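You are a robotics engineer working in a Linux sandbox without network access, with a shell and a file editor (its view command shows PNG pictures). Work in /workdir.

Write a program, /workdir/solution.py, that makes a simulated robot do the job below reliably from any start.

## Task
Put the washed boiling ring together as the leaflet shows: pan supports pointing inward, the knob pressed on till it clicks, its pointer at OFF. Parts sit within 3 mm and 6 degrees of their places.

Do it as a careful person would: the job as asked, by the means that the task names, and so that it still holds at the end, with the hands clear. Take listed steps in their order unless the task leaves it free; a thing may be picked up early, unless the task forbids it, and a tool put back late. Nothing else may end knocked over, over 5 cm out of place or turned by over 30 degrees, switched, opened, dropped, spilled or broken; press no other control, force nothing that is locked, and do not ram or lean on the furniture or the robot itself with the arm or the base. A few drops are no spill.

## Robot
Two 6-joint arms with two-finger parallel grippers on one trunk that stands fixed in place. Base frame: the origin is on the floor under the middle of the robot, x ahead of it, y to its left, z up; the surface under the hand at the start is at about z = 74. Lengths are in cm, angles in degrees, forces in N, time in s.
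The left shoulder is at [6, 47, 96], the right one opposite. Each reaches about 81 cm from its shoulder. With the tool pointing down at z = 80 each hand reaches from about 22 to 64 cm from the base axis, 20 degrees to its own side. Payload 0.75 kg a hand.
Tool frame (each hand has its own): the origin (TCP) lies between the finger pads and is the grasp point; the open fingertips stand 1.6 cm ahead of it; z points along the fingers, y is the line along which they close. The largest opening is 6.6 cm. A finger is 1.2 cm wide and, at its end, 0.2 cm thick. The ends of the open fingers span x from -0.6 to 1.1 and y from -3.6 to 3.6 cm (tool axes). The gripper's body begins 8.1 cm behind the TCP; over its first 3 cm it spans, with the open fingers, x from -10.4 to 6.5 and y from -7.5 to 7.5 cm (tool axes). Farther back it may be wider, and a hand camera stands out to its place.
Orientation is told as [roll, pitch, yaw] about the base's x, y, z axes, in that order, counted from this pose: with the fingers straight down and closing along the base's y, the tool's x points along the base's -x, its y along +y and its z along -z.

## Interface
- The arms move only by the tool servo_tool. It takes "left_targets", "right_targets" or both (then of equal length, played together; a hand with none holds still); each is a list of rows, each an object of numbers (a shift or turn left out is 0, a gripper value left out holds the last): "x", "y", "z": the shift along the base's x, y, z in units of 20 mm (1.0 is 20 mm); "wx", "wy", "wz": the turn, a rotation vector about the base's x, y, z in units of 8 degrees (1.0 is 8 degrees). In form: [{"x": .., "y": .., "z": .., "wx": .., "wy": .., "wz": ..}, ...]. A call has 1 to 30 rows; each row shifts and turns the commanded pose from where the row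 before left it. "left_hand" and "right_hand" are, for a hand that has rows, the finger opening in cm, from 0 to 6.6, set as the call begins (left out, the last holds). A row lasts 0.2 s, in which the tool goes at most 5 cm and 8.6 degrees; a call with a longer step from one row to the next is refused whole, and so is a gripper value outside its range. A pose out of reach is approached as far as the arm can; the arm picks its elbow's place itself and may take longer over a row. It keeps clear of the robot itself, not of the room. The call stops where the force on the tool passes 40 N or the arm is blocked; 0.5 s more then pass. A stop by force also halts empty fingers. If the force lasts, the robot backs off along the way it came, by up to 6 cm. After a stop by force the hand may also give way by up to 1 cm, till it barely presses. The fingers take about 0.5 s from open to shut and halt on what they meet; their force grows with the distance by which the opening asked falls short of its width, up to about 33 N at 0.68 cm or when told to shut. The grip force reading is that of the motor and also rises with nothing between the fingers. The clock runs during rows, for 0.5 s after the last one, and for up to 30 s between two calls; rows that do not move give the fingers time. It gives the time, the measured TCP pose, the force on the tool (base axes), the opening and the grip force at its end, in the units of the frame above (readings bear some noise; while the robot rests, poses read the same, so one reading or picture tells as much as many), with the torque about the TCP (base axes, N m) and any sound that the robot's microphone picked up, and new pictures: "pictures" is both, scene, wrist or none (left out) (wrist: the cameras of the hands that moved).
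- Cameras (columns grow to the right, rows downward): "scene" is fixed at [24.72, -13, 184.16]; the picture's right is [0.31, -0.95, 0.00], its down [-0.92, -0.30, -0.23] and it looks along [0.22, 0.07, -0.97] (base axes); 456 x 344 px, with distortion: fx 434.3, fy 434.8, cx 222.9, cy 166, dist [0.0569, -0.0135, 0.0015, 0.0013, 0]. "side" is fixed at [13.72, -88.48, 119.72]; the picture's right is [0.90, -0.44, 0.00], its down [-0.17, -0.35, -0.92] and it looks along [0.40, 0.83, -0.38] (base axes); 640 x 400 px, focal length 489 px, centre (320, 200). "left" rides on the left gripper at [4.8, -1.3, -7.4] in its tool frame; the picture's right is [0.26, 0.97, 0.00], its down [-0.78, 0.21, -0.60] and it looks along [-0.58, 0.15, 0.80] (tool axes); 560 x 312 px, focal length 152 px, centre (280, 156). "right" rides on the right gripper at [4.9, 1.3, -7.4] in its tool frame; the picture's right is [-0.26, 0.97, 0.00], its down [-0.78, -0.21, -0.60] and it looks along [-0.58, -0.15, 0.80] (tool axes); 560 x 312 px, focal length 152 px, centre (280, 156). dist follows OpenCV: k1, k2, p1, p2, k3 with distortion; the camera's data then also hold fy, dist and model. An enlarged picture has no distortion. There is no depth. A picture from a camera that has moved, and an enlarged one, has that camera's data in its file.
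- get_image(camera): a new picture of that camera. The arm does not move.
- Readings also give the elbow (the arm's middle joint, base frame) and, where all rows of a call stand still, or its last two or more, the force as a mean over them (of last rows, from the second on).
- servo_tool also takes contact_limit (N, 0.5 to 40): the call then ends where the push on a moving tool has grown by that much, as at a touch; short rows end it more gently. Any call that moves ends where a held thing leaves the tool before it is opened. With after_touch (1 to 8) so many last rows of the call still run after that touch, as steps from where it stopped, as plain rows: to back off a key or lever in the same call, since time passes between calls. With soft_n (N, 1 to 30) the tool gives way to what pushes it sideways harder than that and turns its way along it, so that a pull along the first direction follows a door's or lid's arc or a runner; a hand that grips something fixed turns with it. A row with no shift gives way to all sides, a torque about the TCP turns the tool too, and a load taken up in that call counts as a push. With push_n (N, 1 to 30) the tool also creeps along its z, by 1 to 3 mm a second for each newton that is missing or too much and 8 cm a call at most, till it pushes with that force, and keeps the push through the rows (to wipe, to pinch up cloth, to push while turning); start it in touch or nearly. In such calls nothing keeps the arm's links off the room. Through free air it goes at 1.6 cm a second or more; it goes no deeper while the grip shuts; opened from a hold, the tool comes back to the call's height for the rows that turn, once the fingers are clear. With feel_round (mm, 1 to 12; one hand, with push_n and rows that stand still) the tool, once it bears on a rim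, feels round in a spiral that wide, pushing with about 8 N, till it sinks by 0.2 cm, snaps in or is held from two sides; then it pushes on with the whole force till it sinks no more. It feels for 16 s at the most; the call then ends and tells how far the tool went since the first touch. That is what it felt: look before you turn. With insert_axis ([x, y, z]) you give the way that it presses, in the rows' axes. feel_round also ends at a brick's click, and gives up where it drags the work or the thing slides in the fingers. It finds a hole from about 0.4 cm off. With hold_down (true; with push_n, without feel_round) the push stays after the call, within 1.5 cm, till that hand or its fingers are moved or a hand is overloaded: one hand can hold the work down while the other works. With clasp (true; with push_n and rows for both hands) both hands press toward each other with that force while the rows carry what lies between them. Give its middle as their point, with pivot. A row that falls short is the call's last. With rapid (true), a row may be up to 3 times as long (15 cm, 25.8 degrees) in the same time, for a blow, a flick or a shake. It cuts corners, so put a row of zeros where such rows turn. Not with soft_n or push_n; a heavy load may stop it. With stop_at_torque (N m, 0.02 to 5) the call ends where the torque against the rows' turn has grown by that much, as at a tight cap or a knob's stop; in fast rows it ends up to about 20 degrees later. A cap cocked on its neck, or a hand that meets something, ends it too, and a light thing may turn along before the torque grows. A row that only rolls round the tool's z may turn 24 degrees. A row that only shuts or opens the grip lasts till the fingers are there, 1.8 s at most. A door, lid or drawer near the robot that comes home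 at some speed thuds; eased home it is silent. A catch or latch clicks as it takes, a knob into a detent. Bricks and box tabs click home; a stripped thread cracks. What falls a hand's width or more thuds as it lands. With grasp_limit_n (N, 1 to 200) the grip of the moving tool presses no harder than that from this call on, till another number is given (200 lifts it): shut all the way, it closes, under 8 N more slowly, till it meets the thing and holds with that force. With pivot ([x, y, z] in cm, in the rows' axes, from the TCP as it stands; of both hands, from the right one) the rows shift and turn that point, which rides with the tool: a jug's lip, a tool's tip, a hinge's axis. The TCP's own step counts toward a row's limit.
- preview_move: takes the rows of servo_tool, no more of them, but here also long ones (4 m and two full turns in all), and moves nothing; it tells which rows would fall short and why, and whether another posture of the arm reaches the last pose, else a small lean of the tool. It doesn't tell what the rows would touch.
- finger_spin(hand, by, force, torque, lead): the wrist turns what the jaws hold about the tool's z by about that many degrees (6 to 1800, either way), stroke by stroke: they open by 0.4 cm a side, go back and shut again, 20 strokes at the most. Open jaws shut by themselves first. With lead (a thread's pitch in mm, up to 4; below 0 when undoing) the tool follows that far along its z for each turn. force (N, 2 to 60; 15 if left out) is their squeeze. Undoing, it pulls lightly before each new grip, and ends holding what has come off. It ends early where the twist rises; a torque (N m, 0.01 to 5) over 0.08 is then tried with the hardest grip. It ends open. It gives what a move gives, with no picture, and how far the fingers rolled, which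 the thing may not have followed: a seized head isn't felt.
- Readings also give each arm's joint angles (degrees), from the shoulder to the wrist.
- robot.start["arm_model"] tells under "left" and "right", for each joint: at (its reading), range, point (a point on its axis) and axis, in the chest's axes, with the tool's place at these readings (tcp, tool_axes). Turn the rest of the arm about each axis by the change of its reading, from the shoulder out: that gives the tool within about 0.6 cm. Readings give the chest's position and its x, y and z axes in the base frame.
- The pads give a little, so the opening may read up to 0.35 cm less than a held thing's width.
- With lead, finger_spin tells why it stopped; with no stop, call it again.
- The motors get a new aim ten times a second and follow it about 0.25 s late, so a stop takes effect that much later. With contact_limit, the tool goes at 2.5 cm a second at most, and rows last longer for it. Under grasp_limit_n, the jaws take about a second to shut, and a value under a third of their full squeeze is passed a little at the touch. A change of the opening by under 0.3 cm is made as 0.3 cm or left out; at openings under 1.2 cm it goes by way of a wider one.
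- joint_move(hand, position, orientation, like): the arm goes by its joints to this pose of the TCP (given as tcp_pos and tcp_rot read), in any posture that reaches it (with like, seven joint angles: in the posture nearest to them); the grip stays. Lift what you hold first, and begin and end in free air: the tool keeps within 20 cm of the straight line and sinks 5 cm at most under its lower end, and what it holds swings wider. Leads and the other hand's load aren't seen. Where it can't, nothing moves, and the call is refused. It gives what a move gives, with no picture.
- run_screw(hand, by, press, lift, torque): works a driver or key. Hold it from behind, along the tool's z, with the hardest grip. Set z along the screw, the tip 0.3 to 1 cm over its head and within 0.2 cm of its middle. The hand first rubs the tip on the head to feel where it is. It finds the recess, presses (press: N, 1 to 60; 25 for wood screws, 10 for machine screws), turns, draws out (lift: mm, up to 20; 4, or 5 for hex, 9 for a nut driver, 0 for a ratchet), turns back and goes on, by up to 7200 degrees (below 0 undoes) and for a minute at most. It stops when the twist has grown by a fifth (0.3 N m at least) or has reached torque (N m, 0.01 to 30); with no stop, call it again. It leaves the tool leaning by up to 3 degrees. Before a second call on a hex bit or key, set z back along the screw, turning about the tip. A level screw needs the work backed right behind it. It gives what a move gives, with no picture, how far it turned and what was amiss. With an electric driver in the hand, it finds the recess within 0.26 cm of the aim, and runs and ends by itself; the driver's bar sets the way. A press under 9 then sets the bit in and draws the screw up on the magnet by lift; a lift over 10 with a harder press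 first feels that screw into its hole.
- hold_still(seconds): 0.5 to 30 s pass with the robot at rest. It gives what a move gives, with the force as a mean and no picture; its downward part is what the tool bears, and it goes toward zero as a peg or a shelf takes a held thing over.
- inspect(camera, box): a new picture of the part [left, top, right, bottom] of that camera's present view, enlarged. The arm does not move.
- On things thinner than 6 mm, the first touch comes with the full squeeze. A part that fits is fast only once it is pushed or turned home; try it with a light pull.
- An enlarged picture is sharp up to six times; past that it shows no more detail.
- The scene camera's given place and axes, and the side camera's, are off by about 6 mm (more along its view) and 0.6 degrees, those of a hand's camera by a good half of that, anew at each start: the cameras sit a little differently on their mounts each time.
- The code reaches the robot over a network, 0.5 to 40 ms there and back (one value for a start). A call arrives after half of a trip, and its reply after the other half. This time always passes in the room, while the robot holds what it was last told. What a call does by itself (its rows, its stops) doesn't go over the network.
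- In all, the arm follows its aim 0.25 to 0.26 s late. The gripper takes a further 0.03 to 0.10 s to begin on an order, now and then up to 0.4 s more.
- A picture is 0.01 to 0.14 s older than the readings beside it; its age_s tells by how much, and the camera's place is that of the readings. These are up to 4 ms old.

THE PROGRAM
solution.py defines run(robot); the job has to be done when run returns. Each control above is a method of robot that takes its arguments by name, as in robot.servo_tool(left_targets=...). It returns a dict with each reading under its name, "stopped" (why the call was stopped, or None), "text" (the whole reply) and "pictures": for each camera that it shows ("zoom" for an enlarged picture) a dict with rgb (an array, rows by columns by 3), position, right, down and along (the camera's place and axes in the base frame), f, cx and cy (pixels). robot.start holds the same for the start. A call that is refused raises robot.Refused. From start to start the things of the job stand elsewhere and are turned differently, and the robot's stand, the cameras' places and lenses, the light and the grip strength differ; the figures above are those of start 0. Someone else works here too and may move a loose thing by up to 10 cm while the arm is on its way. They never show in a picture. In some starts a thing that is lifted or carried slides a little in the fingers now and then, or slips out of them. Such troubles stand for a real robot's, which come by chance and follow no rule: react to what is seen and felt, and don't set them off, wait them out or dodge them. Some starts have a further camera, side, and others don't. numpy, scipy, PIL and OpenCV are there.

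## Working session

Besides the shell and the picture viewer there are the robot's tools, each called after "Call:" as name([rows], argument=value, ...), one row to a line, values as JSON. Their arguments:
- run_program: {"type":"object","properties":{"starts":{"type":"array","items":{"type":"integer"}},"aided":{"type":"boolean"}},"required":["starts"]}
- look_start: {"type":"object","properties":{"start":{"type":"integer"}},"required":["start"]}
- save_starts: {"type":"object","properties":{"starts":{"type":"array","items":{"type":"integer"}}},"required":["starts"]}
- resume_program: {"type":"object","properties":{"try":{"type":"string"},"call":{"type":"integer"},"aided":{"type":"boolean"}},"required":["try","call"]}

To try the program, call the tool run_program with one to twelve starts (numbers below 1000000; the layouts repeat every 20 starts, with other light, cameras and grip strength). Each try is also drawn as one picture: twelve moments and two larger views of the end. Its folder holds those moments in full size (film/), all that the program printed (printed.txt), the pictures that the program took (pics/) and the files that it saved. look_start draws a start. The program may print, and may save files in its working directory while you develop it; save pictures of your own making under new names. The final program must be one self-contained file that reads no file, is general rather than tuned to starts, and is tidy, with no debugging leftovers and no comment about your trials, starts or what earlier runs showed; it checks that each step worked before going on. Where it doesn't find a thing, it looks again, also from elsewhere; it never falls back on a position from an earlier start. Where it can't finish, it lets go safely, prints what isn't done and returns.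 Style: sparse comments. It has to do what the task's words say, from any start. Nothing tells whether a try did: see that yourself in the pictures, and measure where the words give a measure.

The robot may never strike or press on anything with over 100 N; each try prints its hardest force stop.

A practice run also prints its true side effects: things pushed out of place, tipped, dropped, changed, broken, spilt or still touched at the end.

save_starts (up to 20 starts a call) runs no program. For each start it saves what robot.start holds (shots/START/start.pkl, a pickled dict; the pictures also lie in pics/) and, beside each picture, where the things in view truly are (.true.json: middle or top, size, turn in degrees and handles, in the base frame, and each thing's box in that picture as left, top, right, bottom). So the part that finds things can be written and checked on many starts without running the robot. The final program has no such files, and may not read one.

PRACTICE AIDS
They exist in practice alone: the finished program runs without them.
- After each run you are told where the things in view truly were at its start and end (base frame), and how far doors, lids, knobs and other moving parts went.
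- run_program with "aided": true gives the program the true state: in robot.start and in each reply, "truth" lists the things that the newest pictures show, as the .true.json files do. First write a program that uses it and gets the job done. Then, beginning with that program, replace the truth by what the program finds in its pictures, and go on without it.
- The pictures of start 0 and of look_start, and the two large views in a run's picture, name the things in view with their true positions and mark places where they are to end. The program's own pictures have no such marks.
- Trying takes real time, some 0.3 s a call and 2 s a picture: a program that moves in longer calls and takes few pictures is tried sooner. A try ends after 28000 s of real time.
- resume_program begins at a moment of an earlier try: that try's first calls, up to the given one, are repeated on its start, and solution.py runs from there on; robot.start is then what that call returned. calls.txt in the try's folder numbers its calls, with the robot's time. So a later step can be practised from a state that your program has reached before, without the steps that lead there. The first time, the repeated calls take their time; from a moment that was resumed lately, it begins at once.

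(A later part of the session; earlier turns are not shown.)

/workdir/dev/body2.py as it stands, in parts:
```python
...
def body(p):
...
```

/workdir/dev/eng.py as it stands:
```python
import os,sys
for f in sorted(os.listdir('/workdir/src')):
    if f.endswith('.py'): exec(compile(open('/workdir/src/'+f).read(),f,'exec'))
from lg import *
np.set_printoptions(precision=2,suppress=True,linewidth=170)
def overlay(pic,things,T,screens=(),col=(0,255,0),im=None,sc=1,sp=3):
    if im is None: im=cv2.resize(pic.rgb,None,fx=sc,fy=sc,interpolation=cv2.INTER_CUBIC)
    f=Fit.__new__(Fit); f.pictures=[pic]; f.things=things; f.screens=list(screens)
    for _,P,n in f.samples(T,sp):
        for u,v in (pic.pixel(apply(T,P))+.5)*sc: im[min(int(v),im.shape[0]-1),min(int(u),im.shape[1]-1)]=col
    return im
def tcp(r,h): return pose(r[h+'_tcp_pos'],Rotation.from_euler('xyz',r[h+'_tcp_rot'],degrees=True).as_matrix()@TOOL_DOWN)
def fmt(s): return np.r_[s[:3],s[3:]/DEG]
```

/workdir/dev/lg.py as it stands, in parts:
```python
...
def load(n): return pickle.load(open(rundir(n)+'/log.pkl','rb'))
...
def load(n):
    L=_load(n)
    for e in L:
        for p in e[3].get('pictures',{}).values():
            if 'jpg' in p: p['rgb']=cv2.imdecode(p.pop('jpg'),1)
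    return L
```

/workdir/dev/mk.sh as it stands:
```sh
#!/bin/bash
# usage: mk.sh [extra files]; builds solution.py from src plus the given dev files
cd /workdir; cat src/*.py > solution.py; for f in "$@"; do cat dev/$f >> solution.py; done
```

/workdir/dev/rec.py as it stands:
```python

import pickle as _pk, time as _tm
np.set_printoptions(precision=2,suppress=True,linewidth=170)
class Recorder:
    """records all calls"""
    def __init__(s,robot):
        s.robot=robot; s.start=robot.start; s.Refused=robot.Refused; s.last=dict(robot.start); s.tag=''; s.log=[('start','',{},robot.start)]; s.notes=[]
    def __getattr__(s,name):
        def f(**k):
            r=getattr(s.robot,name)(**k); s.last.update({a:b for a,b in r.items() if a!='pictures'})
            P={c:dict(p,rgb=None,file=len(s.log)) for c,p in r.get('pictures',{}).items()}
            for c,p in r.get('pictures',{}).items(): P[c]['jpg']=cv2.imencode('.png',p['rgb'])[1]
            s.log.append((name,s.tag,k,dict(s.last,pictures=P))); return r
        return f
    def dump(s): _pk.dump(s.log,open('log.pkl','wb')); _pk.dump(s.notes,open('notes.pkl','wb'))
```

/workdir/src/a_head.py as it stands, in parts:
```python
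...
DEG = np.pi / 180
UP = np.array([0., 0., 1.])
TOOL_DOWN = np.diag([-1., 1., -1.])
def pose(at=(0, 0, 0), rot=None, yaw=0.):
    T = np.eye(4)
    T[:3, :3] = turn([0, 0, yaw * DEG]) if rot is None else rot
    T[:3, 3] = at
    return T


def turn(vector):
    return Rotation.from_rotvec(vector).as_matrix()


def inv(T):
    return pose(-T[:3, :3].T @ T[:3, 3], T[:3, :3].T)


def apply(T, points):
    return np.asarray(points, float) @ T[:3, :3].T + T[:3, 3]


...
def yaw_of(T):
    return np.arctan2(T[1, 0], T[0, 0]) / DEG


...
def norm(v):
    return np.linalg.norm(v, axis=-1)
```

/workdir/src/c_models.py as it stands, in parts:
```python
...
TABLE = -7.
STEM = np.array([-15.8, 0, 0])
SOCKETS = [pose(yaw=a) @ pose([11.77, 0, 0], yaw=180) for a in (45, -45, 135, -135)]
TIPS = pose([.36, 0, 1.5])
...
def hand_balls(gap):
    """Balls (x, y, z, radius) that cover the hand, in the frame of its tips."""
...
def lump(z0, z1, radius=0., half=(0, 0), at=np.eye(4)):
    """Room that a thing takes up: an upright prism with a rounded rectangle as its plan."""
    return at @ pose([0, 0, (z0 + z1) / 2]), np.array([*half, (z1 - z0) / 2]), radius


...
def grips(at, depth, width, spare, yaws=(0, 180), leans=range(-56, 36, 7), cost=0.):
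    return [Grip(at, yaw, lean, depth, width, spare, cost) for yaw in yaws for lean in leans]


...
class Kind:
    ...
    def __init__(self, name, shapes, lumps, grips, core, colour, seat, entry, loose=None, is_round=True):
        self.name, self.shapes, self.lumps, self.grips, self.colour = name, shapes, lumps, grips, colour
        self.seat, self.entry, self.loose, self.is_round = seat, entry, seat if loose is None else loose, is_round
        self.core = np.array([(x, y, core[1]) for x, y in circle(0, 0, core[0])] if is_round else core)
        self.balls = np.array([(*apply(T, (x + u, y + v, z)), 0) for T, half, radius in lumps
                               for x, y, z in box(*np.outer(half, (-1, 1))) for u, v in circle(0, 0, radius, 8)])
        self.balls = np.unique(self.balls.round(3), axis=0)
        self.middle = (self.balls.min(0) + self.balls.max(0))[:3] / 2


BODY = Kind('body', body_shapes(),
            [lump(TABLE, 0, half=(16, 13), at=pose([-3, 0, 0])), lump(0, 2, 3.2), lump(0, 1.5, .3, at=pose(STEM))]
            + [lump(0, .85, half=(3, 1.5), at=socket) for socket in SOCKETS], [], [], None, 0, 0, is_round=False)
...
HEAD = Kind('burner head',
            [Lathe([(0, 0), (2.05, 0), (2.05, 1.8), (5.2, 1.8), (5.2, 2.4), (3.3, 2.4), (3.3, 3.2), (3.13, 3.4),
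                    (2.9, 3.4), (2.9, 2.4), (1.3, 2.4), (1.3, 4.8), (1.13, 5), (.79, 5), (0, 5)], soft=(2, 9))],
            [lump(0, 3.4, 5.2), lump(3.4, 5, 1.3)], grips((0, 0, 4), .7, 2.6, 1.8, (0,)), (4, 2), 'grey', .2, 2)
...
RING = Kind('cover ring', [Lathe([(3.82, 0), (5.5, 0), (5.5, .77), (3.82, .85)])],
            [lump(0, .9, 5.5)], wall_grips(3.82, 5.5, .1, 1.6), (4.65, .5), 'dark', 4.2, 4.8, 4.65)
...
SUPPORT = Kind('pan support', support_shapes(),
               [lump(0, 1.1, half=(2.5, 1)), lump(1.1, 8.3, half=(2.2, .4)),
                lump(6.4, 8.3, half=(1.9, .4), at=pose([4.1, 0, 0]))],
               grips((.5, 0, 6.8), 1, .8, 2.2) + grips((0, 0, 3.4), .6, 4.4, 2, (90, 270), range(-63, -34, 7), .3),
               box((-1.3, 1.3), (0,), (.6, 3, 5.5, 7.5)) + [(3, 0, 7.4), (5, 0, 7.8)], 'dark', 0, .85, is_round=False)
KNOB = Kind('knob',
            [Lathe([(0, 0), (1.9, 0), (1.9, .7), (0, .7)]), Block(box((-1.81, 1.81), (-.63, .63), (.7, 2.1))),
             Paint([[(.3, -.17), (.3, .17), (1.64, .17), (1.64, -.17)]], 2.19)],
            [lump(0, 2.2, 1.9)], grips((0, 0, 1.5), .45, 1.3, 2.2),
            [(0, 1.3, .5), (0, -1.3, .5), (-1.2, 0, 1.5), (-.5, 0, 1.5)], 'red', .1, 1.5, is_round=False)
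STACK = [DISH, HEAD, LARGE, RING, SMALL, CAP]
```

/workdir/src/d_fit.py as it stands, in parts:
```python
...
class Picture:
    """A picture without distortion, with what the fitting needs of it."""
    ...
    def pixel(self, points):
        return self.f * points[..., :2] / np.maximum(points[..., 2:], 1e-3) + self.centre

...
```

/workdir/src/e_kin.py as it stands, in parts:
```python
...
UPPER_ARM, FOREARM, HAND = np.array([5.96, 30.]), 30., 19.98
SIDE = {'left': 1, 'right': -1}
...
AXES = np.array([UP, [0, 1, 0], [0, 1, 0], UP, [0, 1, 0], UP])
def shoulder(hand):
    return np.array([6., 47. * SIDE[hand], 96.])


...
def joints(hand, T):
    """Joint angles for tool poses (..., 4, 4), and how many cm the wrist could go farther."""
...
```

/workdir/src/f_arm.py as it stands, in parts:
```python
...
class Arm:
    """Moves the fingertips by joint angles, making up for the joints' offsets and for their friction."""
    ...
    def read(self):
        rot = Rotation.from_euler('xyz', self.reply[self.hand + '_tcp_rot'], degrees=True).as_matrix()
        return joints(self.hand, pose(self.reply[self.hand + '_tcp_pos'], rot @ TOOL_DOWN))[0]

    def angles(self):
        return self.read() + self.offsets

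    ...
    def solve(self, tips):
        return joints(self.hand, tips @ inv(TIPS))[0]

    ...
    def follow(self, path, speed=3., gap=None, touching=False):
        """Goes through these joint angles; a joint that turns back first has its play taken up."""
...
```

```bash
cd /workdir; cat > src/g_plan.py <<'E'


# ---------------------------------------------------------------- planning

BACK = pose([0, 0, -3.5])
TURNS = np.array([pose(yaw=a) for a in range(0, 360, 10)])


class Part:
    def __init__(self, kind, place):
        self.kind, self.pose, self.seat = kind, place, None


def moved(balls, T):
    centres = balls[:, :3] @ np.swapaxes(T[..., :3, :3], -1, -2) + T[..., None, :3, 3]
    return np.concatenate([centres, balls[:, 3:] + 0 * centres[..., :1]], -1)


def arm_balls(hand, tips, gap):
    """Balls that cover hand and forearm; the first eight lie on the fingers' ends."""
    q = joints(hand, tips @ inv(TIPS))[0]
    elbow = shoulder(hand) + turn(q[..., :1] * UP) @ turn(q[..., 1:2] * AXES[1]) @ [UPPER_ARM[0], 0, UPPER_ARM[1]]
    balls = moved(hand_balls(gap), tips)
    elbow = np.concatenate([elbow, 4 + 0 * elbow[..., :1]], -1)[..., None, :]
    return np.concatenate([balls, balls[..., -1:, :] + np.c_[[.2, .4, .6]] * (elbow - balls[..., -1:, :])], -2)


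def clearance(balls, parts):
    """How near any of the balls (..., n, 4) comes to the parts, 6 cm at most."""
    least = np.full(balls.shape[:-1], 6.)
    for part in parts:
        near = norm(balls[..., :3] - apply(part.pose, part.kind.middle)) - balls[..., 3] < part.kind.radius + 6
        for T, half, radius in part.kind.lumps if near.any() else ():
            p = abs(apply(inv(part.pose @ T), balls[near][:, :3])) - half
            plan = norm(p[:, :2].clip(0)) + p[:, :2].max(1).clip(None, 0) - radius
            p = np.c_[plan, p[:, 2]]
            least[near] = np.minimum(least[near], norm(p.clip(0)) + p.max(1).clip(None, 0) - balls[near][:, 3])
    return least.min(-1)


def strain(hand, tips):
    """What a pose costs the arm: grows toward the end of its reach and of its wrist's range."""
    q, margin = joints(hand, tips @ inv(TIPS))
    q = q / DEG
    slack = np.stack([(margin - 1.2) / 1.2, (q[..., 4] - 12) / 6, (118 - q[..., 4]) / 6,
                      (105 - abs(q[..., 3])) / 15, (168 - abs(q[..., 5])) / 5])
    return np.where(slack.min(0) > 0, np.exp(-slack.clip(0)).sum(0), np.inf) + (q[..., 5] / 300) ** 2


def in_reach(hand, tips):
    """The pose, drawn toward the shoulder as far as is needed."""
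    tips = tips.copy()
    inward = (shoulder(hand) - tips[:3, 3] + 21 * tips[:3, 2]) * [1, 1, 0]
    for _ in range(150):
        if joints(hand, tips @ inv(TIPS))[1] > 1.2:
            break
        tips[:3, 3] += .2 * inward / norm(inward)
    return tips


def handling_cost(hand, grip, places, rise, parts, table):
    """What it costs to take or leave a part at each of these places with this grip."""
    tips = places @ grip.tips
    stages = np.stack([tips, tips @ BACK, pose(rise * UP) @ tips])
    cost = strain(hand, stages.reshape(-1, 4, 4)).reshape(3, -1).max(0)
    good = np.isfinite(cost)
    if good.any():
        balls = arm_balls(hand, stages[:, good].reshape(-1, 4, 4), grip.gap)
        room = np.min([clearance(balls[:, 8:], parts), (balls[:, 8:, 2] - balls[:, 8:, 3] - table).min(1) + .5,
                       clearance(balls[:, :8], [p for p in parts if p.seat is None]) + .2], 0)
        room = room.reshape(3, -1).min(0)
        cost[good] += np.where(room > .3, 2.5 * np.exp(-(room.clip(0) - .3) / .6), np.inf)
    return cost


def choices(kind, places, rise, parts, table, hands):
    """For each hand and grip that can do it: the least cost, and the place that has it."""
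    if kind.is_round:
        places = (places[:, None] @ TURNS).reshape(-1, 4, 4)
    found = {}
    for hand in hands:
        for grip in kind.grips:
            cost = handling_cost(hand, grip, places, rise, parts, table)
            if np.isfinite(cost.min()):
                found[hand, grip] = cost.min(), places[cost.argmin()]
    return found


def free_spots(kind, parts, body):
    """Level places on the table or the deck, between the arms, where the part may stand for a while."""
    spots = []
    for x in np.arange(32, 60, 3.):
        for y in np.arange(-24, 25, 3.):
            local = apply(inv(body), (x, y, body[2, 3]))
            on_deck = abs(local[0] + 3) < 14.5 - kind.foot and abs(local[1]) < 11.5 - kind.foot
            spots.append(pose([x, y, body[2, 3] + (0 if on_deck else TABLE)]))
    spots = (np.array(spots)[:, None] @ TURNS[::36 if kind.is_round else 2]).reshape(-1, 4, 4)
    room = clearance(moved(kind.balls + [0, 0, 1.6, 0], spots), parts)
    room = np.minimum(room, clearance(moved(kind.balls, spots), [p for p in parts if p.kind is not BODY]))
    return spots[room > 1.3]


def plan(part, seats, parts, body, avoid=()):
    """The cheapest way to a seat, or to a spot from where it can be reached: (cost, hand, grip, from, to, final)."""
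    kind, table = part.kind, body[2, 3] + TABLE
    others = [p for p in parts if p is not part]
    takes = choices(kind, part.pose[None], 3, others, table, SIDE)
    takes = {k: (c + k[1].cost + .7 * avoid.count(k), T) for k, (c, T) in takes.items()}
    puts = choices(kind, np.array(seats), kind.entry - kind.seat + 1.5, others, table, SIDE)
    best = min([(c + puts[k][0], *k, T, puts[k][1], True) for k, (c, T) in takes.items() if k in puts],
               key=lambda way: way[0], default=(np.inf,))
    if best[0] < DETOUR + .5 or not takes or not puts:
        return best
    spots = free_spots(kind, others, body)
    spots = spots[np.random.RandomState(0).permutation(len(spots))[:40 if kind.is_round else 900]]
    if not len(spots):
        return best
    places = (spots[:, None] @ TURNS[::2 if kind.is_round else 36]).reshape(-1, 4, 4)

    def cheapest(found):
        keys = [k for hand in SIDE for k in sorted((k for k in found if k[0] == hand), key=found.get)[:8]]
        return keys, np.array([(found[k] + handling_cost(*k, places, 3, others, table)).reshape(len(spots), -1)
                               for k in keys]).transpose(1, 0, 2)

    keys, first = cheapest({k: c for k, (c, _) in takes.items()})
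    second = cheapest({k: c + k[1].cost for k, (c, _) in puts.items()})[1]
    total = first + second.min((1, 2), keepdims=True) + DETOUR
    spot, key, yaw = np.unravel_index(total.argmin(), total.shape)
    if total.min() < best[0]:
        return total.min(), *keys[key], takes[keys[key]][1], places.reshape(len(spots), -1, 4, 4)[spot, yaw], False
    return best
E
sed -i 's/^BACK = pose(\[0, 0, -3.5\])/BACK = pose([0, 0, -3.5])\nDETOUR = 1.5/' src/g_plan.py
python - <<'E'
import re
s=open('/workdir/src/c_models.py').read()
s=s.replace("""        self.middle = (self.balls.min(0) + self.balls.max(0))[:3] / 2
""","""        self.middle = (self.balls.min(0) + self.balls.max(0))[:3] / 2
        self.radius = norm(self.balls[:, :3] - self.middle).max()
        self.foot = norm(self.balls[self.balls[:, 2] < .1, :2]).max()
""")
open('/workdir/src/c_models.py','w').write(s)
E
cat > dev/truth.py <<'E'
NAMES={k.name:k for k in STACK+[SUPPORT,KNOB]}; NAMES.update({'burner cover ring':RING,'gas knob':KNOB,'boiling ring body':BODY})
def true_parts(truth):
    out=[]
    for t in truth:
        k=NAMES.get(t['name']); c=t['centre']
        if k is BODY: out.insert(0,Part(k,pose([c[0],c[1],t['foot_top_z'][0]+7],yaw=t['yaw']+90)@pose([2,0,0])))
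        elif k: out.append(Part(k,pose([c[0],c[1],t['foot_top_z'][0]],yaw=t['yaw']+180)@pose([-1.75*(k is SUPPORT),0,0])))
        if k: (out[0] if k is BODY else out[-1]).t=t
    return out
E
cat > dev/pl.py <<'E'
from eng import *
import json,time,sys
exec(open('truth.py').read())
print([ (g.lean, g.tips[:3,0].round(2), g.tips[:3,2].round(2)) for g in HEAD.grips[:1]])
for s in map(int,sys.argv[1:]):
    parts=true_parts(json.load(open(f'/workdir/shots/{s}/pics/000_scene.true.json'))['things']); B=parts[0].pose; parts[0].seat=np.eye(4)
    line=[]; t0=time.time(); socks=[B@S for S in SOCKETS]
    for kind in STACK+[SUPPORT]*4+[KNOB]:
        for it in range(3):
            seats=socks if kind is SUPPORT else [B@pose(STEM,yaw=90)] if kind is KNOB else [B@pose(kind.seat*UP)]
            ways=[(plan(p,seats,parts,B),p) for p in parts if p.kind is kind and p.seat is None]
            w,p=min(ways,key=lambda w:w[0][0])
            if not np.isfinite(w[0]): line.append(f'{kind.name[-5:]}:FAIL'); p.seat=1; break
            line.append(f"{kind.name.split()[0][:3]+kind.name.split()[-1][:1]}:{w[1][0]}{w[2].lean}{'e' if w[2].width==4.4 else ''}({w[0]:.1f})"+('' if w[5] else '>')); p.pose=w[4]
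            if w[5]:
                p.seat=1; socks=[S for S in socks if norm(S[:3,3]-w[4][:3,3])>1]; break
    print(s,B[:2,3].round(),round(B[2,3],1),round(yaw_of(B)),' '.join(line),round(time.time()-t0))
E
cd dev; (python pl.py 0 1 2 3 4 5 6 7 8 9 > /tmp/a.txt 2>&1 & python pl.py 10 11 12 13 14 15 16 17 18 19 > /tmp/b.txt 2>&1; wait); cat /tmp/a.txt /tmp/b.txt
```

```text
[(-56, array([-0.56,  0.  , -0.83]), array([ 0.83,  0.  , -0.56]))]
0 [47. -9.] 81.0 1 drid:l28(1.3) burh:l-35(1.3) larc:r-21(2.8) covr:r-7(0.6) smac:l-35(1.9) burc:l-35(1.6) pans:r7(0.1) pans:r14(0.4) pans:r21(0.5) pans:r-35e(3.9)> pans:r-35(0.9) knok:r-7(0.3) 3
1 [49. 11.] 81.0 1 drid:l0(0.1) burh:l-7(0.1) larc:l-28(3.3) covr:r7(4.3)> covr:l-21(1.2) smac:l-14(0.3) burc:l-28(0.6) pans:r-21(0.3) pans:r7(1.9)> pans:l-21(0.2) pans:r7(2.4)> pans:l-28(0.9) pans:r-42e(2.6) knok:r-21(0.8) 10
2 [52.  1.] 81.0 -3 drid:l7(0.4) burh:l-28(0.5) larc:r-28(3.2) covr:r-28(1.9) smac:l-28(0.9) burc:l-28(0.7) pans:r-7(0.1) pans:r-35e(1.5) pans:r21(1.9)> pans:l-7(0.1) pans:r14(3.3)> pans:l-35e(1.5) knok:r14(0.5) 9
3 [52.  2.] 81.0 2 drid:l-7(0.4) burh:l-28(0.5) larc:r-28(3.5) covr:r-28(2.1) smac:l-28(0.9) burc:l-28(0.7) pans:r-14(0.2) pans:r-35e(1.8) pans:r7(2.0)> pans:l-21(0.2) pans:r7(3.2)> pans:l-35e(1.5) knok:r14(0.5) 10
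4 [49.  3.] 81.0 -2 drid:l0(0.2) burh:l-21(0.3) larc:r-28(3.1) covr:r-21(1.5) smac:l-21(0.7) burc:l-21(0.5) pans:r-7(0.1) pans:r-14(1.8)> pans:l-14(0.1) pans:r7(3.2)> pans:r-35e(1.6) pans:r-7(3.2)> pans:l-35e(1.5) knok:r-14(0.2) 13
5 [52.  1.] 81.0 -1 drid:l-14(0.4) burh:l-28(0.6) larc:r-28(3.3) covr:r-21(2.0) smac:l-28(0.9) burc:l-28(0.8) pans:r-7(0.1) pans:r-35e(1.6) pans:r-7(2.1)> pans:l-14(0.1) pans:r0(3.2)> pans:l-35e(1.5) knok:r-21(0.4) 10
6 [50.  2.] 81.0 3 drid:l0(0.2) burh:l-21(0.4) larc:r-28(3.2) covr:r-21(1.8) smac:l-21(0.7) burc:l-28(0.6) pans:r-7(0.1) pans:r-35e(1.6) pans:r-7(1.9)> pans:l-14(0.1) pans:r14(3.4)> pans:l-35e(1.5) knok:r-14(0.2) 9
7 [48. 12.] 81.0 0 drid:l0(0.1) burh:l-7(0.1) larc:r-42(5.3) covr:r-14(4.8)> covr:l-7(2.6) smac:l-7(0.2) burc:l-21(0.3) pans:r-21(0.3) pans:l-28(0.7) pans:r0(1.8)> pans:l-14(0.2) pans:r-42e(2.5) knob:FAIL 8
8 [46.  1.] 81.0 4 drid:l0(0.1) burh:l-21(0.2) larc:r-21(2.8) covr:r-14(1.0) smac:l-35(1.5) burc:l-21(0.4) pans:r0(0.1) pans:r0(1.9)> pans:l-7(0.0) pans:r-35e(2.1) pans:r7(3.2)> pans:l-35e(1.5) knok:r-7(0.2) 12
9 [51. 11.] 81.0 -4 drid:l0(0.1) burh:l-14(0.1) larc:l-21(2.8) covr:r-14(3.1)> covr:l-14(0.8) smac:l-14(0.3) burc:l-21(0.4) pans:r-21(0.5) pans:r7(1.8)> pans:l-14(0.1) pans:r-42e(2.7) pans:r7(2.8)> pans:l-28(1.3) knok:r-28(1.3) 9
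[(-56, array([-0.56,  0.  , -0.83]), array([ 0.83,  0.  , -0.56]))]
10 [49.  6.] 81.0 2 drid:l0(0.1) burh:l-14(0.1) larc:r-28(3.9) covr:r-28(2.7) smac:l-14(0.4) burc:l-14(0.3) pans:r-14(0.1) pans:r-14(1.9)> pans:l0(0.1) pans:r-7(3.3)> pans:l-35e(1.5) pans:r0(3.4)> pans:r-35e(1.8) knok:r-14(0.3) 12
11 [48. 11.] 81.0 -4 drid:l0(0.1) burh:l-7(0.1) larc:l-21(3.1) covr:r-14(3.4)> covr:l-14(0.9) smac:l-14(0.4) burc:l-14(0.2) pans:r-21(0.3) pans:r0(1.9)> pans:l-21(0.3) pans:r0(2.2)> pans:l-21(0.6) pans:r-49(5.3)> pans:l-35(0.9) knok:r-21(1.0) 11
12 [48. 22.] 81.0 0 drid:l0(0.1) burh:l0(0.0) larc:l-14(2.6) covr:r-42(5.5)> covr:l-7(0.6) smac:l0(0.3) burc:l-21(0.4) pans:r-42(1.6) pans:l-28(2.1) pans:l-35(1.1) pport:FAIL knok:r-28(2.3)> knok:l7(0.2) 7
13 [51.  2.] 81.0 -3 drid:l-7(0.3) burh:l-21(0.4) larc:r-28(3.2) covr:r-28(1.8) smac:l-21(0.8) burc:l-35(1.2) pans:r-7(0.1) pans:r21(2.0)> pans:l-7(0.0) pans:r0(3.2)> pans:r-35e(1.6) pans:r14(3.4)> pans:l-35e(1.5) knok:r-14(0.2) 13
14 [47.  1.] 81.0 -3 drid:l0(0.2) burh:l-21(0.2) larc:r-21(2.8) covr:r-14(1.1) smac:l-21(0.5) burc:l-21(0.4) pans:r0(0.1) pans:r-35e(1.9) pans:r-14(2.0)> pans:l-14(0.1) pans:r0(3.3)> pans:l-35e(1.5) knok:r-7(1.6) 10
15 [53. -8.] 81.0 0 drid:r-28(1.4) burh:l-49(2.5) larc:r-21(2.8) covr:r-14(0.8) smac:l-21(2.4)> smac:r-21(0.5) burc:l-49(2.8) pans:r0(0.1) pans:r-35e(1.5) pans:r14(2.1)> pans:l-21(0.3) pans:r0(4.6)> pans:l-49e(3.0) knok:r14(0.3) 8
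16 [53. 12.] 81.0 3 drid:l0(0.1) burh:l-14(0.1) larc:l-21(2.9) covr:r-28(3.9)> covr:l-14(0.8) smac:l-14(0.3) burc:l-35(1.7) pans:r-28(0.6) pans:r7(1.9)> pans:l-14(0.1) pans:r7(3.2)> pans:l-35e(1.5) pans:r-35e(5.4)> pans:l-42(1.9) knok:r7(3.3)> knok:l-21(0.4) 9
17 [50.  2.] 81.0 -1 drid:l0(0.2) burh:l-21(0.3) larc:r-28(3.1) covr:r-28(1.9) smac:l-21(0.7) burc:l-28(0.7) pans:r-7(0.1) pans:r0(1.8)> pans:l-14(0.1) pans:r-7(3.1)> pans:r-35e(1.5) pans:r0(3.3)> pans:l-35e(1.5) knok:r-14(0.3) 13
18 [48. 16.] 81.0 0 drid:l0(0.1) burh:l-7(0.0) larc:l-14(3.9) covr:r-21(4.7)> covr:l-14(1.1) smac:l-14(0.4) burc:l-7(0.1) pans:l-28(0.5) pans:r-28(0.5) pans:r0(1.7)> pans:l-14(0.2) pport:FAIL knok:r-21(2.2)> knok:l14(0.3) 4
19 [49. -9.] 81.0 -2 drid:l28(1.4) burh:l-42(1.6) larc:r-14(2.7) covr:r-7(0.6) smac:l-42(2.2) burc:l-42(2.1) pans:r7(0.0) pans:r-35e(1.6) pans:r7(2.0)> pans:l-21(0.2) pans:r-35(1.4) knob:FAIL 6
```

```bash
cd /workdir/dev; sed -i "s/\[B@pose(kind.seat\*UP)\]/[B@pose(kind.loose*UP)]/; s/line.append(f'{kind.name\[-5:\]}:FAIL'); p.seat=1/line.append(f'{kind.name[-5:]}:FAIL'); dbg(p,seats,parts,B); p.seat=1/" pl.py; sed -i '4a def dbg(p,seats,parts,B):\n    o=[q for q in parts if q is not p]; print("at",p.pose[:3,3],round(yaw_of(p.pose)),"seats",[S[:3,3] for S in seats],"takes",{(h,g.lean,g.width):round(c,1) for (h,g),(c,T) in choices(p.kind,p.pose[None],3,o,74,SIDE).items()},"puts",{(h,g.lean,g.width):round(c,1) for (h,g),(c,T) in choices(p.kind,np.array(seats),3,o,74,SIDE).items()})' pl.py; python pl.py 7 12 18 19
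```

```text
[(-56, array([-0.56,  0.  , -0.83]), array([ 0.83,  0.  , -0.56]))]
at [44.5 -5.9 74. ] -3 seats [array([32.7, 11.5, 81. ])] takes {} puts {('left', -28, 1.3): np.float64(0.6), ('left', -21, 1.3): np.float64(0.2), ('left', -14, 1.3): np.float64(0.1), ('left', -7, 1.3): np.float64(0.1), ('left', 0, 1.3): np.float64(0.1), ('left', 7, 1.3): np.float64(0.1), ('left', 14, 1.3): np.float64(0.1), ('left', 21, 1.3): np.float64(0.3), ('left', 28, 1.3): np.float64(1.9), ('right', -28, 1.3): np.float64(0.6), ('right', -21, 1.3): np.float64(0.6), ('right', 21, 1.3): np.float64(0.9), ('right', 28, 1.3): np.float64(2.1)}
7 [48. 12.] 81.0 0 drid:l0(0.1) burh:l-7(0.1) larc:l-14(4.4) covr:r-14(4.8)> covr:l-7(2.6) smac:l-7(0.4) burc:l-21(0.4) pans:r-21(0.3) pans:l-28(0.7) pans:r0(1.8)> pans:l-14(0.2) pans:r-42e(2.5) knob:FAIL 8
at [70.38 -8.64 74.  ] 96 seats [array([40.18, 29.82, 81.  ])] takes {} puts {('left', -42, 0.8): np.float64(2.1), ('left', -35, 0.8): np.float64(1.3), ('left', -28, 0.8): np.float64(1.1), ('left', -21, 0.8): np.float64(1.0), ('left', -14, 0.8): np.float64(0.9), ('left', -7, 0.8): np.float64(0.7), ('left', 0, 0.8): np.float64(0.6), ('left', 7, 0.8): np.float64(0.5), ('left', 14, 0.8): np.float64(0.3), ('left', 21, 0.8): np.float64(0.3), ('left', 28, 0.8): np.float64(0.3), ('left', 35, 0.8): np.float64(0.5), ('left', -63, 4.4): np.float64(0.8), ('left', -56, 4.4): np.float64(0.7), ('left', -49, 4.4): np.float64(0.7), ('left', -42, 4.4): np.float64(0.7), ('left', -35, 4.4): np.float64(0.7)}
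12 [48. 22.] 81.0 0 drid:l0(0.1) burh:l0(0.0) larc:l7(1.5) covr:r-42(5.4)> covr:l0(0.6) smac:l0(0.5) burc:l-21(0.4) pans:r-42(1.6) pans:l-28(2.1) pans:l-35(1.1) pport:FAIL knok:r-28(2.3)> knok:l7(0.2) 6
at [65.   -6.45 74.  ] 90 seats [array([39.18, 23.82, 81.  ])] takes {} puts {('left', -35, 0.8): np.float64(0.7), ('left', -28, 0.8): np.float64(0.2), ('left', -21, 0.8): np.float64(0.0), ('left', -14, 0.8): np.float64(0.0), ('left', -7, 0.8): np.float64(0.0), ('left', 0, 0.8): np.float64(0.0), ('left', 7, 0.8): np.float64(0.0), ('left', 14, 0.8): np.float64(1.0), ('left', 21, 0.8): np.float64(0.7), ('left', 28, 0.8): np.float64(0.5), ('left', 35, 0.8): np.float64(1.0), ('left', -63, 4.4): np.float64(0.7), ('left', -56, 4.4): np.float64(0.7), ('left', -49, 4.4): np.float64(0.7), ('left', -42, 4.4): np.float64(0.7), ('left', -35, 4.4): np.float64(0.7)}
18 [48. 16.] 81.0 0 drid:l0(0.1) burh:l-7(0.0) larc:l7(2.0) covr:r-21(4.8)> covr:l-14(1.1) smac:l-14(0.7) burc:l-7(0.2) pans:l-28(0.5) pans:r-28(0.5) pans:r0(1.7)> pans:l-14(0.2) pport:FAIL knok:r-21(2.2)> knok:l14(0.3) 4
at [ 46.6 -25.8  74. ] 2 seats [array([33.11, -8.22, 81.  ])] takes {} puts {('left', 14, 1.3): np.float64(0.6), ('left', 21, 1.3): np.float64(0.6), ('left', 28, 1.3): np.float64(2.1), ('left', -28, 1.3): np.float64(0.5), ('left', -21, 1.3): np.float64(0.2), ('left', -14, 1.3): np.float64(0.5), ('right', -28, 1.3): np.float64(1.2), ('right', -21, 1.3): np.float64(0.5), ('right', -14, 1.3): np.float64(0.4), ('right', -7, 1.3): np.float64(0.4), ('right', 0, 1.3): np.float64(0.3), ('right', 7, 1.3): np.float64(0.3), ('right', 14, 1.3): np.float64(0.3), ('right', 21, 1.3): np.float64(0.5), ('right', 28, 1.3): np.float64(2.0)}
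19 [49. -9.] 81.0 -2 drid:l28(1.4) burh:l-42(1.6) larc:r-7(1.7) covr:r-7(0.6) smac:l-28(2.5)> smac:r-14(0.5) burc:l-42(2.4) pans:r7(0.0) pans:r-35e(1.7) pans:r7(2.0)> pans:l-21(0.2) pans:r-35(1.4) knob:FAIL 5
```

```bash
cd /workdir; python - <<'E'
s=open('/workdir/src/c_models.py').read()
s=s.replace("""grips((.5, 0, 6.8), 1, .8, 2.2) + grips((0, 0, 3.4), .6, 4.4, 2, (90, 270), range(-63, -34, 7), .3),""",
"""grips((.5, 0, 6.8), 1, .8, 2.2) + grips((0, 0, 2.7), .7, 4.4, 2, (90, 270), (-45, -51, -57), -1)
               + grips((0, 0, 3.6), 1.5, 4.4, 2.2, (66, 78, 102, 114, 246, 258, 282, 294), (-54, -61), 3),""")
s=s.replace("""[lump(0, 2.2, 1.9)], grips((0, 0, 1.5), .45, 1.3, 2.2),""","""[lump(0, 2.2, 1.9)], grips((0, 0, 1.5), .45, 1.3, 1.8) + grips((0, 0, 1.5), .45, 3.6, 1.8, (90, 270), cost=.5),""")
open('/workdir/src/c_models.py','w').write(s)
E
cd dev;  (python pl.py 0 1 2 3 4 5 6 7 8 9 > /tmp/a.txt 2>&1 & python pl.py 10 11 12 13 14 15 16 17 18 19 > /tmp/b.txt 2>&1; wait); cat /tmp/a.txt /tmp/b.txt
```

```text
[(-56, array([-0.56,  0.  , -0.83]), array([ 0.83,  0.  , -0.56]))]
0 [47. -9.] 81.0 1 drid:l28(1.3) burh:l-35(1.3) larc:r14(1.7) covr:r-7(0.6) smac:l-14(2.0)> smac:r-7(0.4) burc:l-35(1.7) pans:r7(0.1) pans:r14(0.4) pans:r21(0.5) pans:r-54e(9.6)> pans:r-35(1.1) knok:r-14(0.3) 5
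1 [49. 11.] 81.0 1 drid:l0(0.1) burh:l-7(0.1) larc:l-28(2.6) covr:r7(4.3)> covr:l-21(1.3) smac:l-7(0.5) burc:l-28(0.7) pans:r-21(0.3) pans:r-45e(1.9) pans:r7(1.9)> pans:l-21(0.2) pans:r-45e(3.7)> pans:l-21(0.8) knok:r-21(0.8) 7
2 [52.  1.] 81.0 -3 drid:l7(0.4) burh:l-28(0.5) larc:r28(2.5) covr:r-28(2.0) smac:l-28(1.3) burc:l-28(0.8) pans:r-7(0.1) pans:r-45e(1.8) pans:r21(1.9)> pans:l-7(0.1) pans:r0(3.5)> pans:l-45e(1.6) knok:r14(0.6) 8
3 [52.  2.] 81.0 2 drid:l-7(0.4) burh:l-28(0.5) larc:r28(2.6) covr:r-28(2.2) smac:l-28(1.3) burc:l-28(0.8) pans:r-14(0.2) pans:r-45e(1.7) pans:r7(2.0)> pans:l-21(0.2) pans:r0(3.7)> pans:l-45e(1.7) knok:r14(0.5) 9
4 [49.  3.] 81.0 -2 drid:l0(0.2) burh:l-21(0.3) larc:r21(2.2) covr:r-21(1.5) smac:l-21(1.0) burc:l-21(0.5) pans:r-7(0.1) pans:r-14(1.8)> pans:l-14(0.1) pans:r7(3.6)> pans:r-45e(2.1) pans:r0(3.6)> pans:l-45e(1.9) knok:r-14(0.2) 14
5 [52.  1.] 81.0 -1 drid:l-14(0.4) burh:l-28(0.6) larc:r28(2.5) covr:r-21(2.1) smac:l-28(1.3) burc:l-28(0.9) pans:r-7(0.1) pans:r-45e(1.7) pans:r-7(2.1)> pans:l-14(0.1) pans:r0(3.5)> pans:l-45e(1.7) knok:r-21(0.4) 9
6 [50.  2.] 81.0 3 drid:l0(0.2) burh:l-21(0.4) larc:r21(2.4) covr:r-21(1.8) smac:l-21(1.0) burc:l-28(0.8) pans:r-7(0.1) pans:r-45e(1.6) pans:r-7(1.9)> pans:l-14(0.1) pans:r14(3.9)> pans:l-45e(2.1) knok:r-14(0.2) 9
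7 [48. 12.] 81.0 0 drid:l0(0.1) burh:l-7(0.1) larc:l-14(4.4) covr:r-14(4.8)> covr:l-7(2.6) smac:l-7(0.4) burc:l-21(0.4) pans:r-21(0.3) pans:l-28(0.7) pans:r-45e(1.8) pans:r0(1.8)> pans:l-14(0.2) knok:r7(3.2)> knok:l-21(0.8) 6
8 [46.  1.] 81.0 4 drid:l0(0.1) burh:l-21(0.2) larc:r14(1.9) covr:r-14(1.0) smac:l-35(2.0) burc:l-21(0.4) pans:r0(0.1) pans:r0(1.9)> pans:l-7(0.0) pans:r-7(3.5)> pans:r-45e(1.9) pans:r-7(9.0)> pans:l-54e(6.4) knok:r-7(0.3) 13
9 [51. 11.] 81.0 -4 drid:l0(0.1) burh:l-14(0.1) larc:l-21(2.1) covr:r-14(3.1)> covr:l-14(0.9) smac:l-14(0.5) burc:l-21(0.4) pans:r-21(0.5) pans:r7(1.8)> pans:l-14(0.1) pans:r-45e(1.8) pans:r7(2.8)> pans:l-28(1.3) knok:r-28(1.3) 8
[(-56, array([-0.56,  0.  , -0.83]), array([ 0.83,  0.  , -0.56]))]
10 [49.  6.] 81.0 2 drid:l0(0.1) burh:l-14(0.1) larc:r28(3.0) covr:r-28(2.8) smac:l-14(0.6) burc:l-14(0.3) pans:r-14(0.1) pans:r-14(1.9)> pans:l0(0.1) pans:r7(3.2)> pans:r-45e(1.7) pans:r-7(4.1)> pans:l-45e(2.3) knok:r-14(0.3) 12
11 [48. 11.] 81.0 -4 drid:l0(0.1) burh:l-7(0.1) larc:l-21(2.3) covr:r-14(3.4)> covr:l-14(1.0) smac:l-14(0.6) burc:l-14(0.3) pans:r-21(0.3) pans:r-45e(1.8) pans:r7(1.9)> pans:l-21(0.3) pans:r-49(5.0)> pans:l21(0.7) knok:r-21(1.0) 7
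at [70.38 -8.64 74.  ] 96 seats [array([40.18, 29.82, 81.  ])] takes {} puts {('left', -42, 0.8): np.float64(2.1), ('left', -35, 0.8): np.float64(1.3), ('left', -28, 0.8): np.float64(1.1), ('left', -21, 0.8): np.float64(1.0), ('left', -14, 0.8): np.float64(0.9), ('left', -7, 0.8): np.float64(0.7), ('left', 0, 0.8): np.float64(0.6), ('left', 7, 0.8): np.float64(0.5), ('left', 14, 0.8): np.float64(0.3), ('left', 21, 0.8): np.float64(0.3), ('left', 28, 0.8): np.float64(0.3), ('left', 35, 0.8): np.float64(0.5), ('left', -45, 4.4): np.float64(1.0), ('left', -51, 4.4): np.float64(0.9), ('left', -57, 4.4): np.float64(1.2), ('left', -54, 4.4): np.float64(0.6), ('left', -61, 4.4): np.float64(0.7)}
12 [48. 22.] 81.0 0 drid:l0(0.1) burh:l0(0.0) larc:l7(1.5) covr:r-42(5.4)> covr:l0(0.6) smac:l0(0.5) burc:l-21(0.4) pans:r-42(1.6) pans:l-28(2.1) pans:l-35(1.1) pport:FAIL knok:r-28(2.3)> knok:l7(0.2) 6
13 [51.  2.] 81.0 -3 drid:l-7(0.3) burh:l-21(0.4) larc:r28(2.5) covr:r-28(1.9) smac:l-21(1.1) burc:l-35(1.3) pans:r-7(0.1) pans:r21(2.0)> pans:l-7(0.0) pans:r7(3.4)> pans:r-45e(1.8) pans:r14(3.5)> pans:l-45e(1.6) knok:r-14(0.2) 11
14 [47.  1.] 81.0 -3 drid:l0(0.2) burh:l-21(0.2) larc:r21(2.0) covr:r-14(1.1) smac:l-21(0.8) burc:l-21(0.5) pans:r0(0.1) pans:r-14(2.0)> pans:l0(0.2) pans:r14(3.8)> pans:l-45e(2.0) pans:r-45e(8.9)> pans:l-49(4.8) knok:r14(0.9) 12
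15 [53. -8.] 81.0 0 drid:r-28(1.4) burh:l-49(2.5) larc:r14(1.7) covr:r-14(0.9) smac:l-21(2.7)> smac:r-21(0.8) burc:l-49(3.1) pans:r0(0.1) pans:r-45e(1.6) pans:r14(2.1)> pans:l-21(0.3) pans:r0(3.5)> pans:l-45e(1.9) knok:r14(0.3) 7
16 [53. 12.] 81.0 3 drid:l0(0.1) burh:l-14(0.1) larc:l-21(2.2) covr:r-28(3.9)> covr:l-14(0.8) smac:l-14(0.6) burc:l-35(1.9) pans:r-28(0.6) pans:r7(1.9)> pans:l-14(0.1) pans:r7(3.4)> pans:l-42(1.8) pans:r-45e(4.4)> pans:l-45e(1.8) knok:r7(3.2)> knok:l-21(0.4) 9
17 [50.  2.] 81.0 -1 drid:l0(0.2) burh:l-21(0.3) larc:r21(2.4) covr:r-28(1.9) smac:l-21(1.0) burc:l-28(0.8) pans:r-7(0.1) pans:r0(1.8)> pans:l-14(0.1) pans:r7(3.5)> pans:r-45e(1.9) pans:r0(3.7)> pans:l-45e(1.9) knok:r-14(0.3) 12
18 [48. 16.] 81.0 0 drid:l0(0.1) burh:l-7(0.0) larc:l7(2.0) covr:r-21(4.8)> covr:l-14(1.1) smac:l-14(0.7) burc:l-7(0.2) pans:l-28(0.5) pans:r-28(0.5) pans:r0(1.7)> pans:l-14(0.2) pans:r-54e(8.8)> pans:l7(0.2) knok:r-21(2.1)> knok:l14(0.3) 6
19 [49. -9.] 81.0 -2 drid:l28(1.4) burh:l-42(1.6) larc:r-7(1.7) covr:r-7(0.6) smac:l-28(2.5)> smac:r-14(0.5) burc:l-42(2.4) pans:r7(0.0) pans:r7(2.0)> pans:l-21(0.2) pans:r21(1.2) pans:r-45e(3.9)> pans:r-35(1.3) knok:r7(0.9) 7
```

```bash
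cd /workdir; cat > src/h_scene.py <<'E'


# ---------------------------------------------------------------- the view from above

AREA = np.array([[20., -62.], [86., 66.]])
SCALE = 8.


def overhead(robot, table):
    """What the scene camera would show if it looked straight down, pieced together from enlargements."""
    whole = Picture(robot.get_image(camera='scene')['pictures']['scene'])
    eye = whole.camera[:3, 3]
    size = ((AREA[1] - AREA[0])[::-1] * SCALE).astype(int)
    centre = (AREA[1] - eye[:2])[::-1] * SCALE
    u, v = np.meshgrid(np.arange(size[0]) + .5, np.arange(size[1]) + .5)
    ground = np.dstack([AREA[1, 0] - v / SCALE, AREA[1, 1] - u / SCALE, table + 0 * u])

    def warped(picture):
        uv = picture.pixel(apply(inv(picture.camera), ground)).astype(np.float32)
        rgb = cv2.remap(picture.rgb, uv, None, cv2.INTER_CUBIC, borderMode=cv2.BORDER_REPLICATE)
        return rgb.astype(np.float32), np.minimum(uv, picture.size - 1 - uv).min(2).clip(0, 25), uv

    coarse, shown, uv = warped(whole)
    low, high = uv[shown > 0].min(0), uv[shown > 0].max(0)
    span = whole.size * whole.f / norm(eye - [50, 0, table]) / SCALE
    corners = [np.linspace(a, max(a, b - s), int((b - a - s) / (.88 * s)) + 2) for a, b, s in zip(low, high, span)]
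    total, weights = coarse * 1e-3, np.full(shown.shape, 1e-3)
    for corner in np.stack(np.meshgrid(*corners), -1).reshape(-1, 2):
        if ((uv > corner + .06 * span) & (uv < corner + .94 * span)).all(2).sum() > 500:
            frame = [int(a) for a in np.r_[corner, np.minimum(corner + span, whole.size)].round()]
            tile, weight, _ = warped(Picture(robot.inspect(camera='scene', box=frame)['pictures']['zoom']))
            fair = (weight > 0) & (shown > 0) & (tile.max(2) < 245) & (coarse.max(2) < 245)
            total += tile * coarse[fair].mean(0) / tile[fair].mean(0) * weight[..., None]
            weights += weight
    return Picture(dict(rgb=(total / weights[..., None]).clip(0, 255).astype(np.uint8), position=eye,
                        right=[0, -1, 0], down=[-1, 0, 0], along=-UP, f=SCALE * (eye[2] - table),
                        cx=centre[0], cy=centre[1]))
E
cat > dev/x3.py <<'E'
def run(robot):
    R=Recorder(robot); A={h:Arm(R,h) for h in SIDE}
    def go(a,T,**k):
        q0=a.angles(); q1=a.solve(T); n=int(max(1,abs(q1-q0).max()/DEG/5)); a.follow([q0+(q1-q0)*t for t in np.arange(1,n+1)/n],**k)
    try:
        for h in SIDE: go(A[h],pose([20,50*SIDE[h],106],TOOL_DOWN))
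        R.tag='survey'; p=overhead(R,74); cv2.imwrite('over.png',p.rgb[...,::-1])
        print(len(R.log))
    except Trouble as e: print(e)
    finally: R.dump()
E
dev/mk.sh rec.py x3.py; python -c "import solution"
```

```text
(no output)
```

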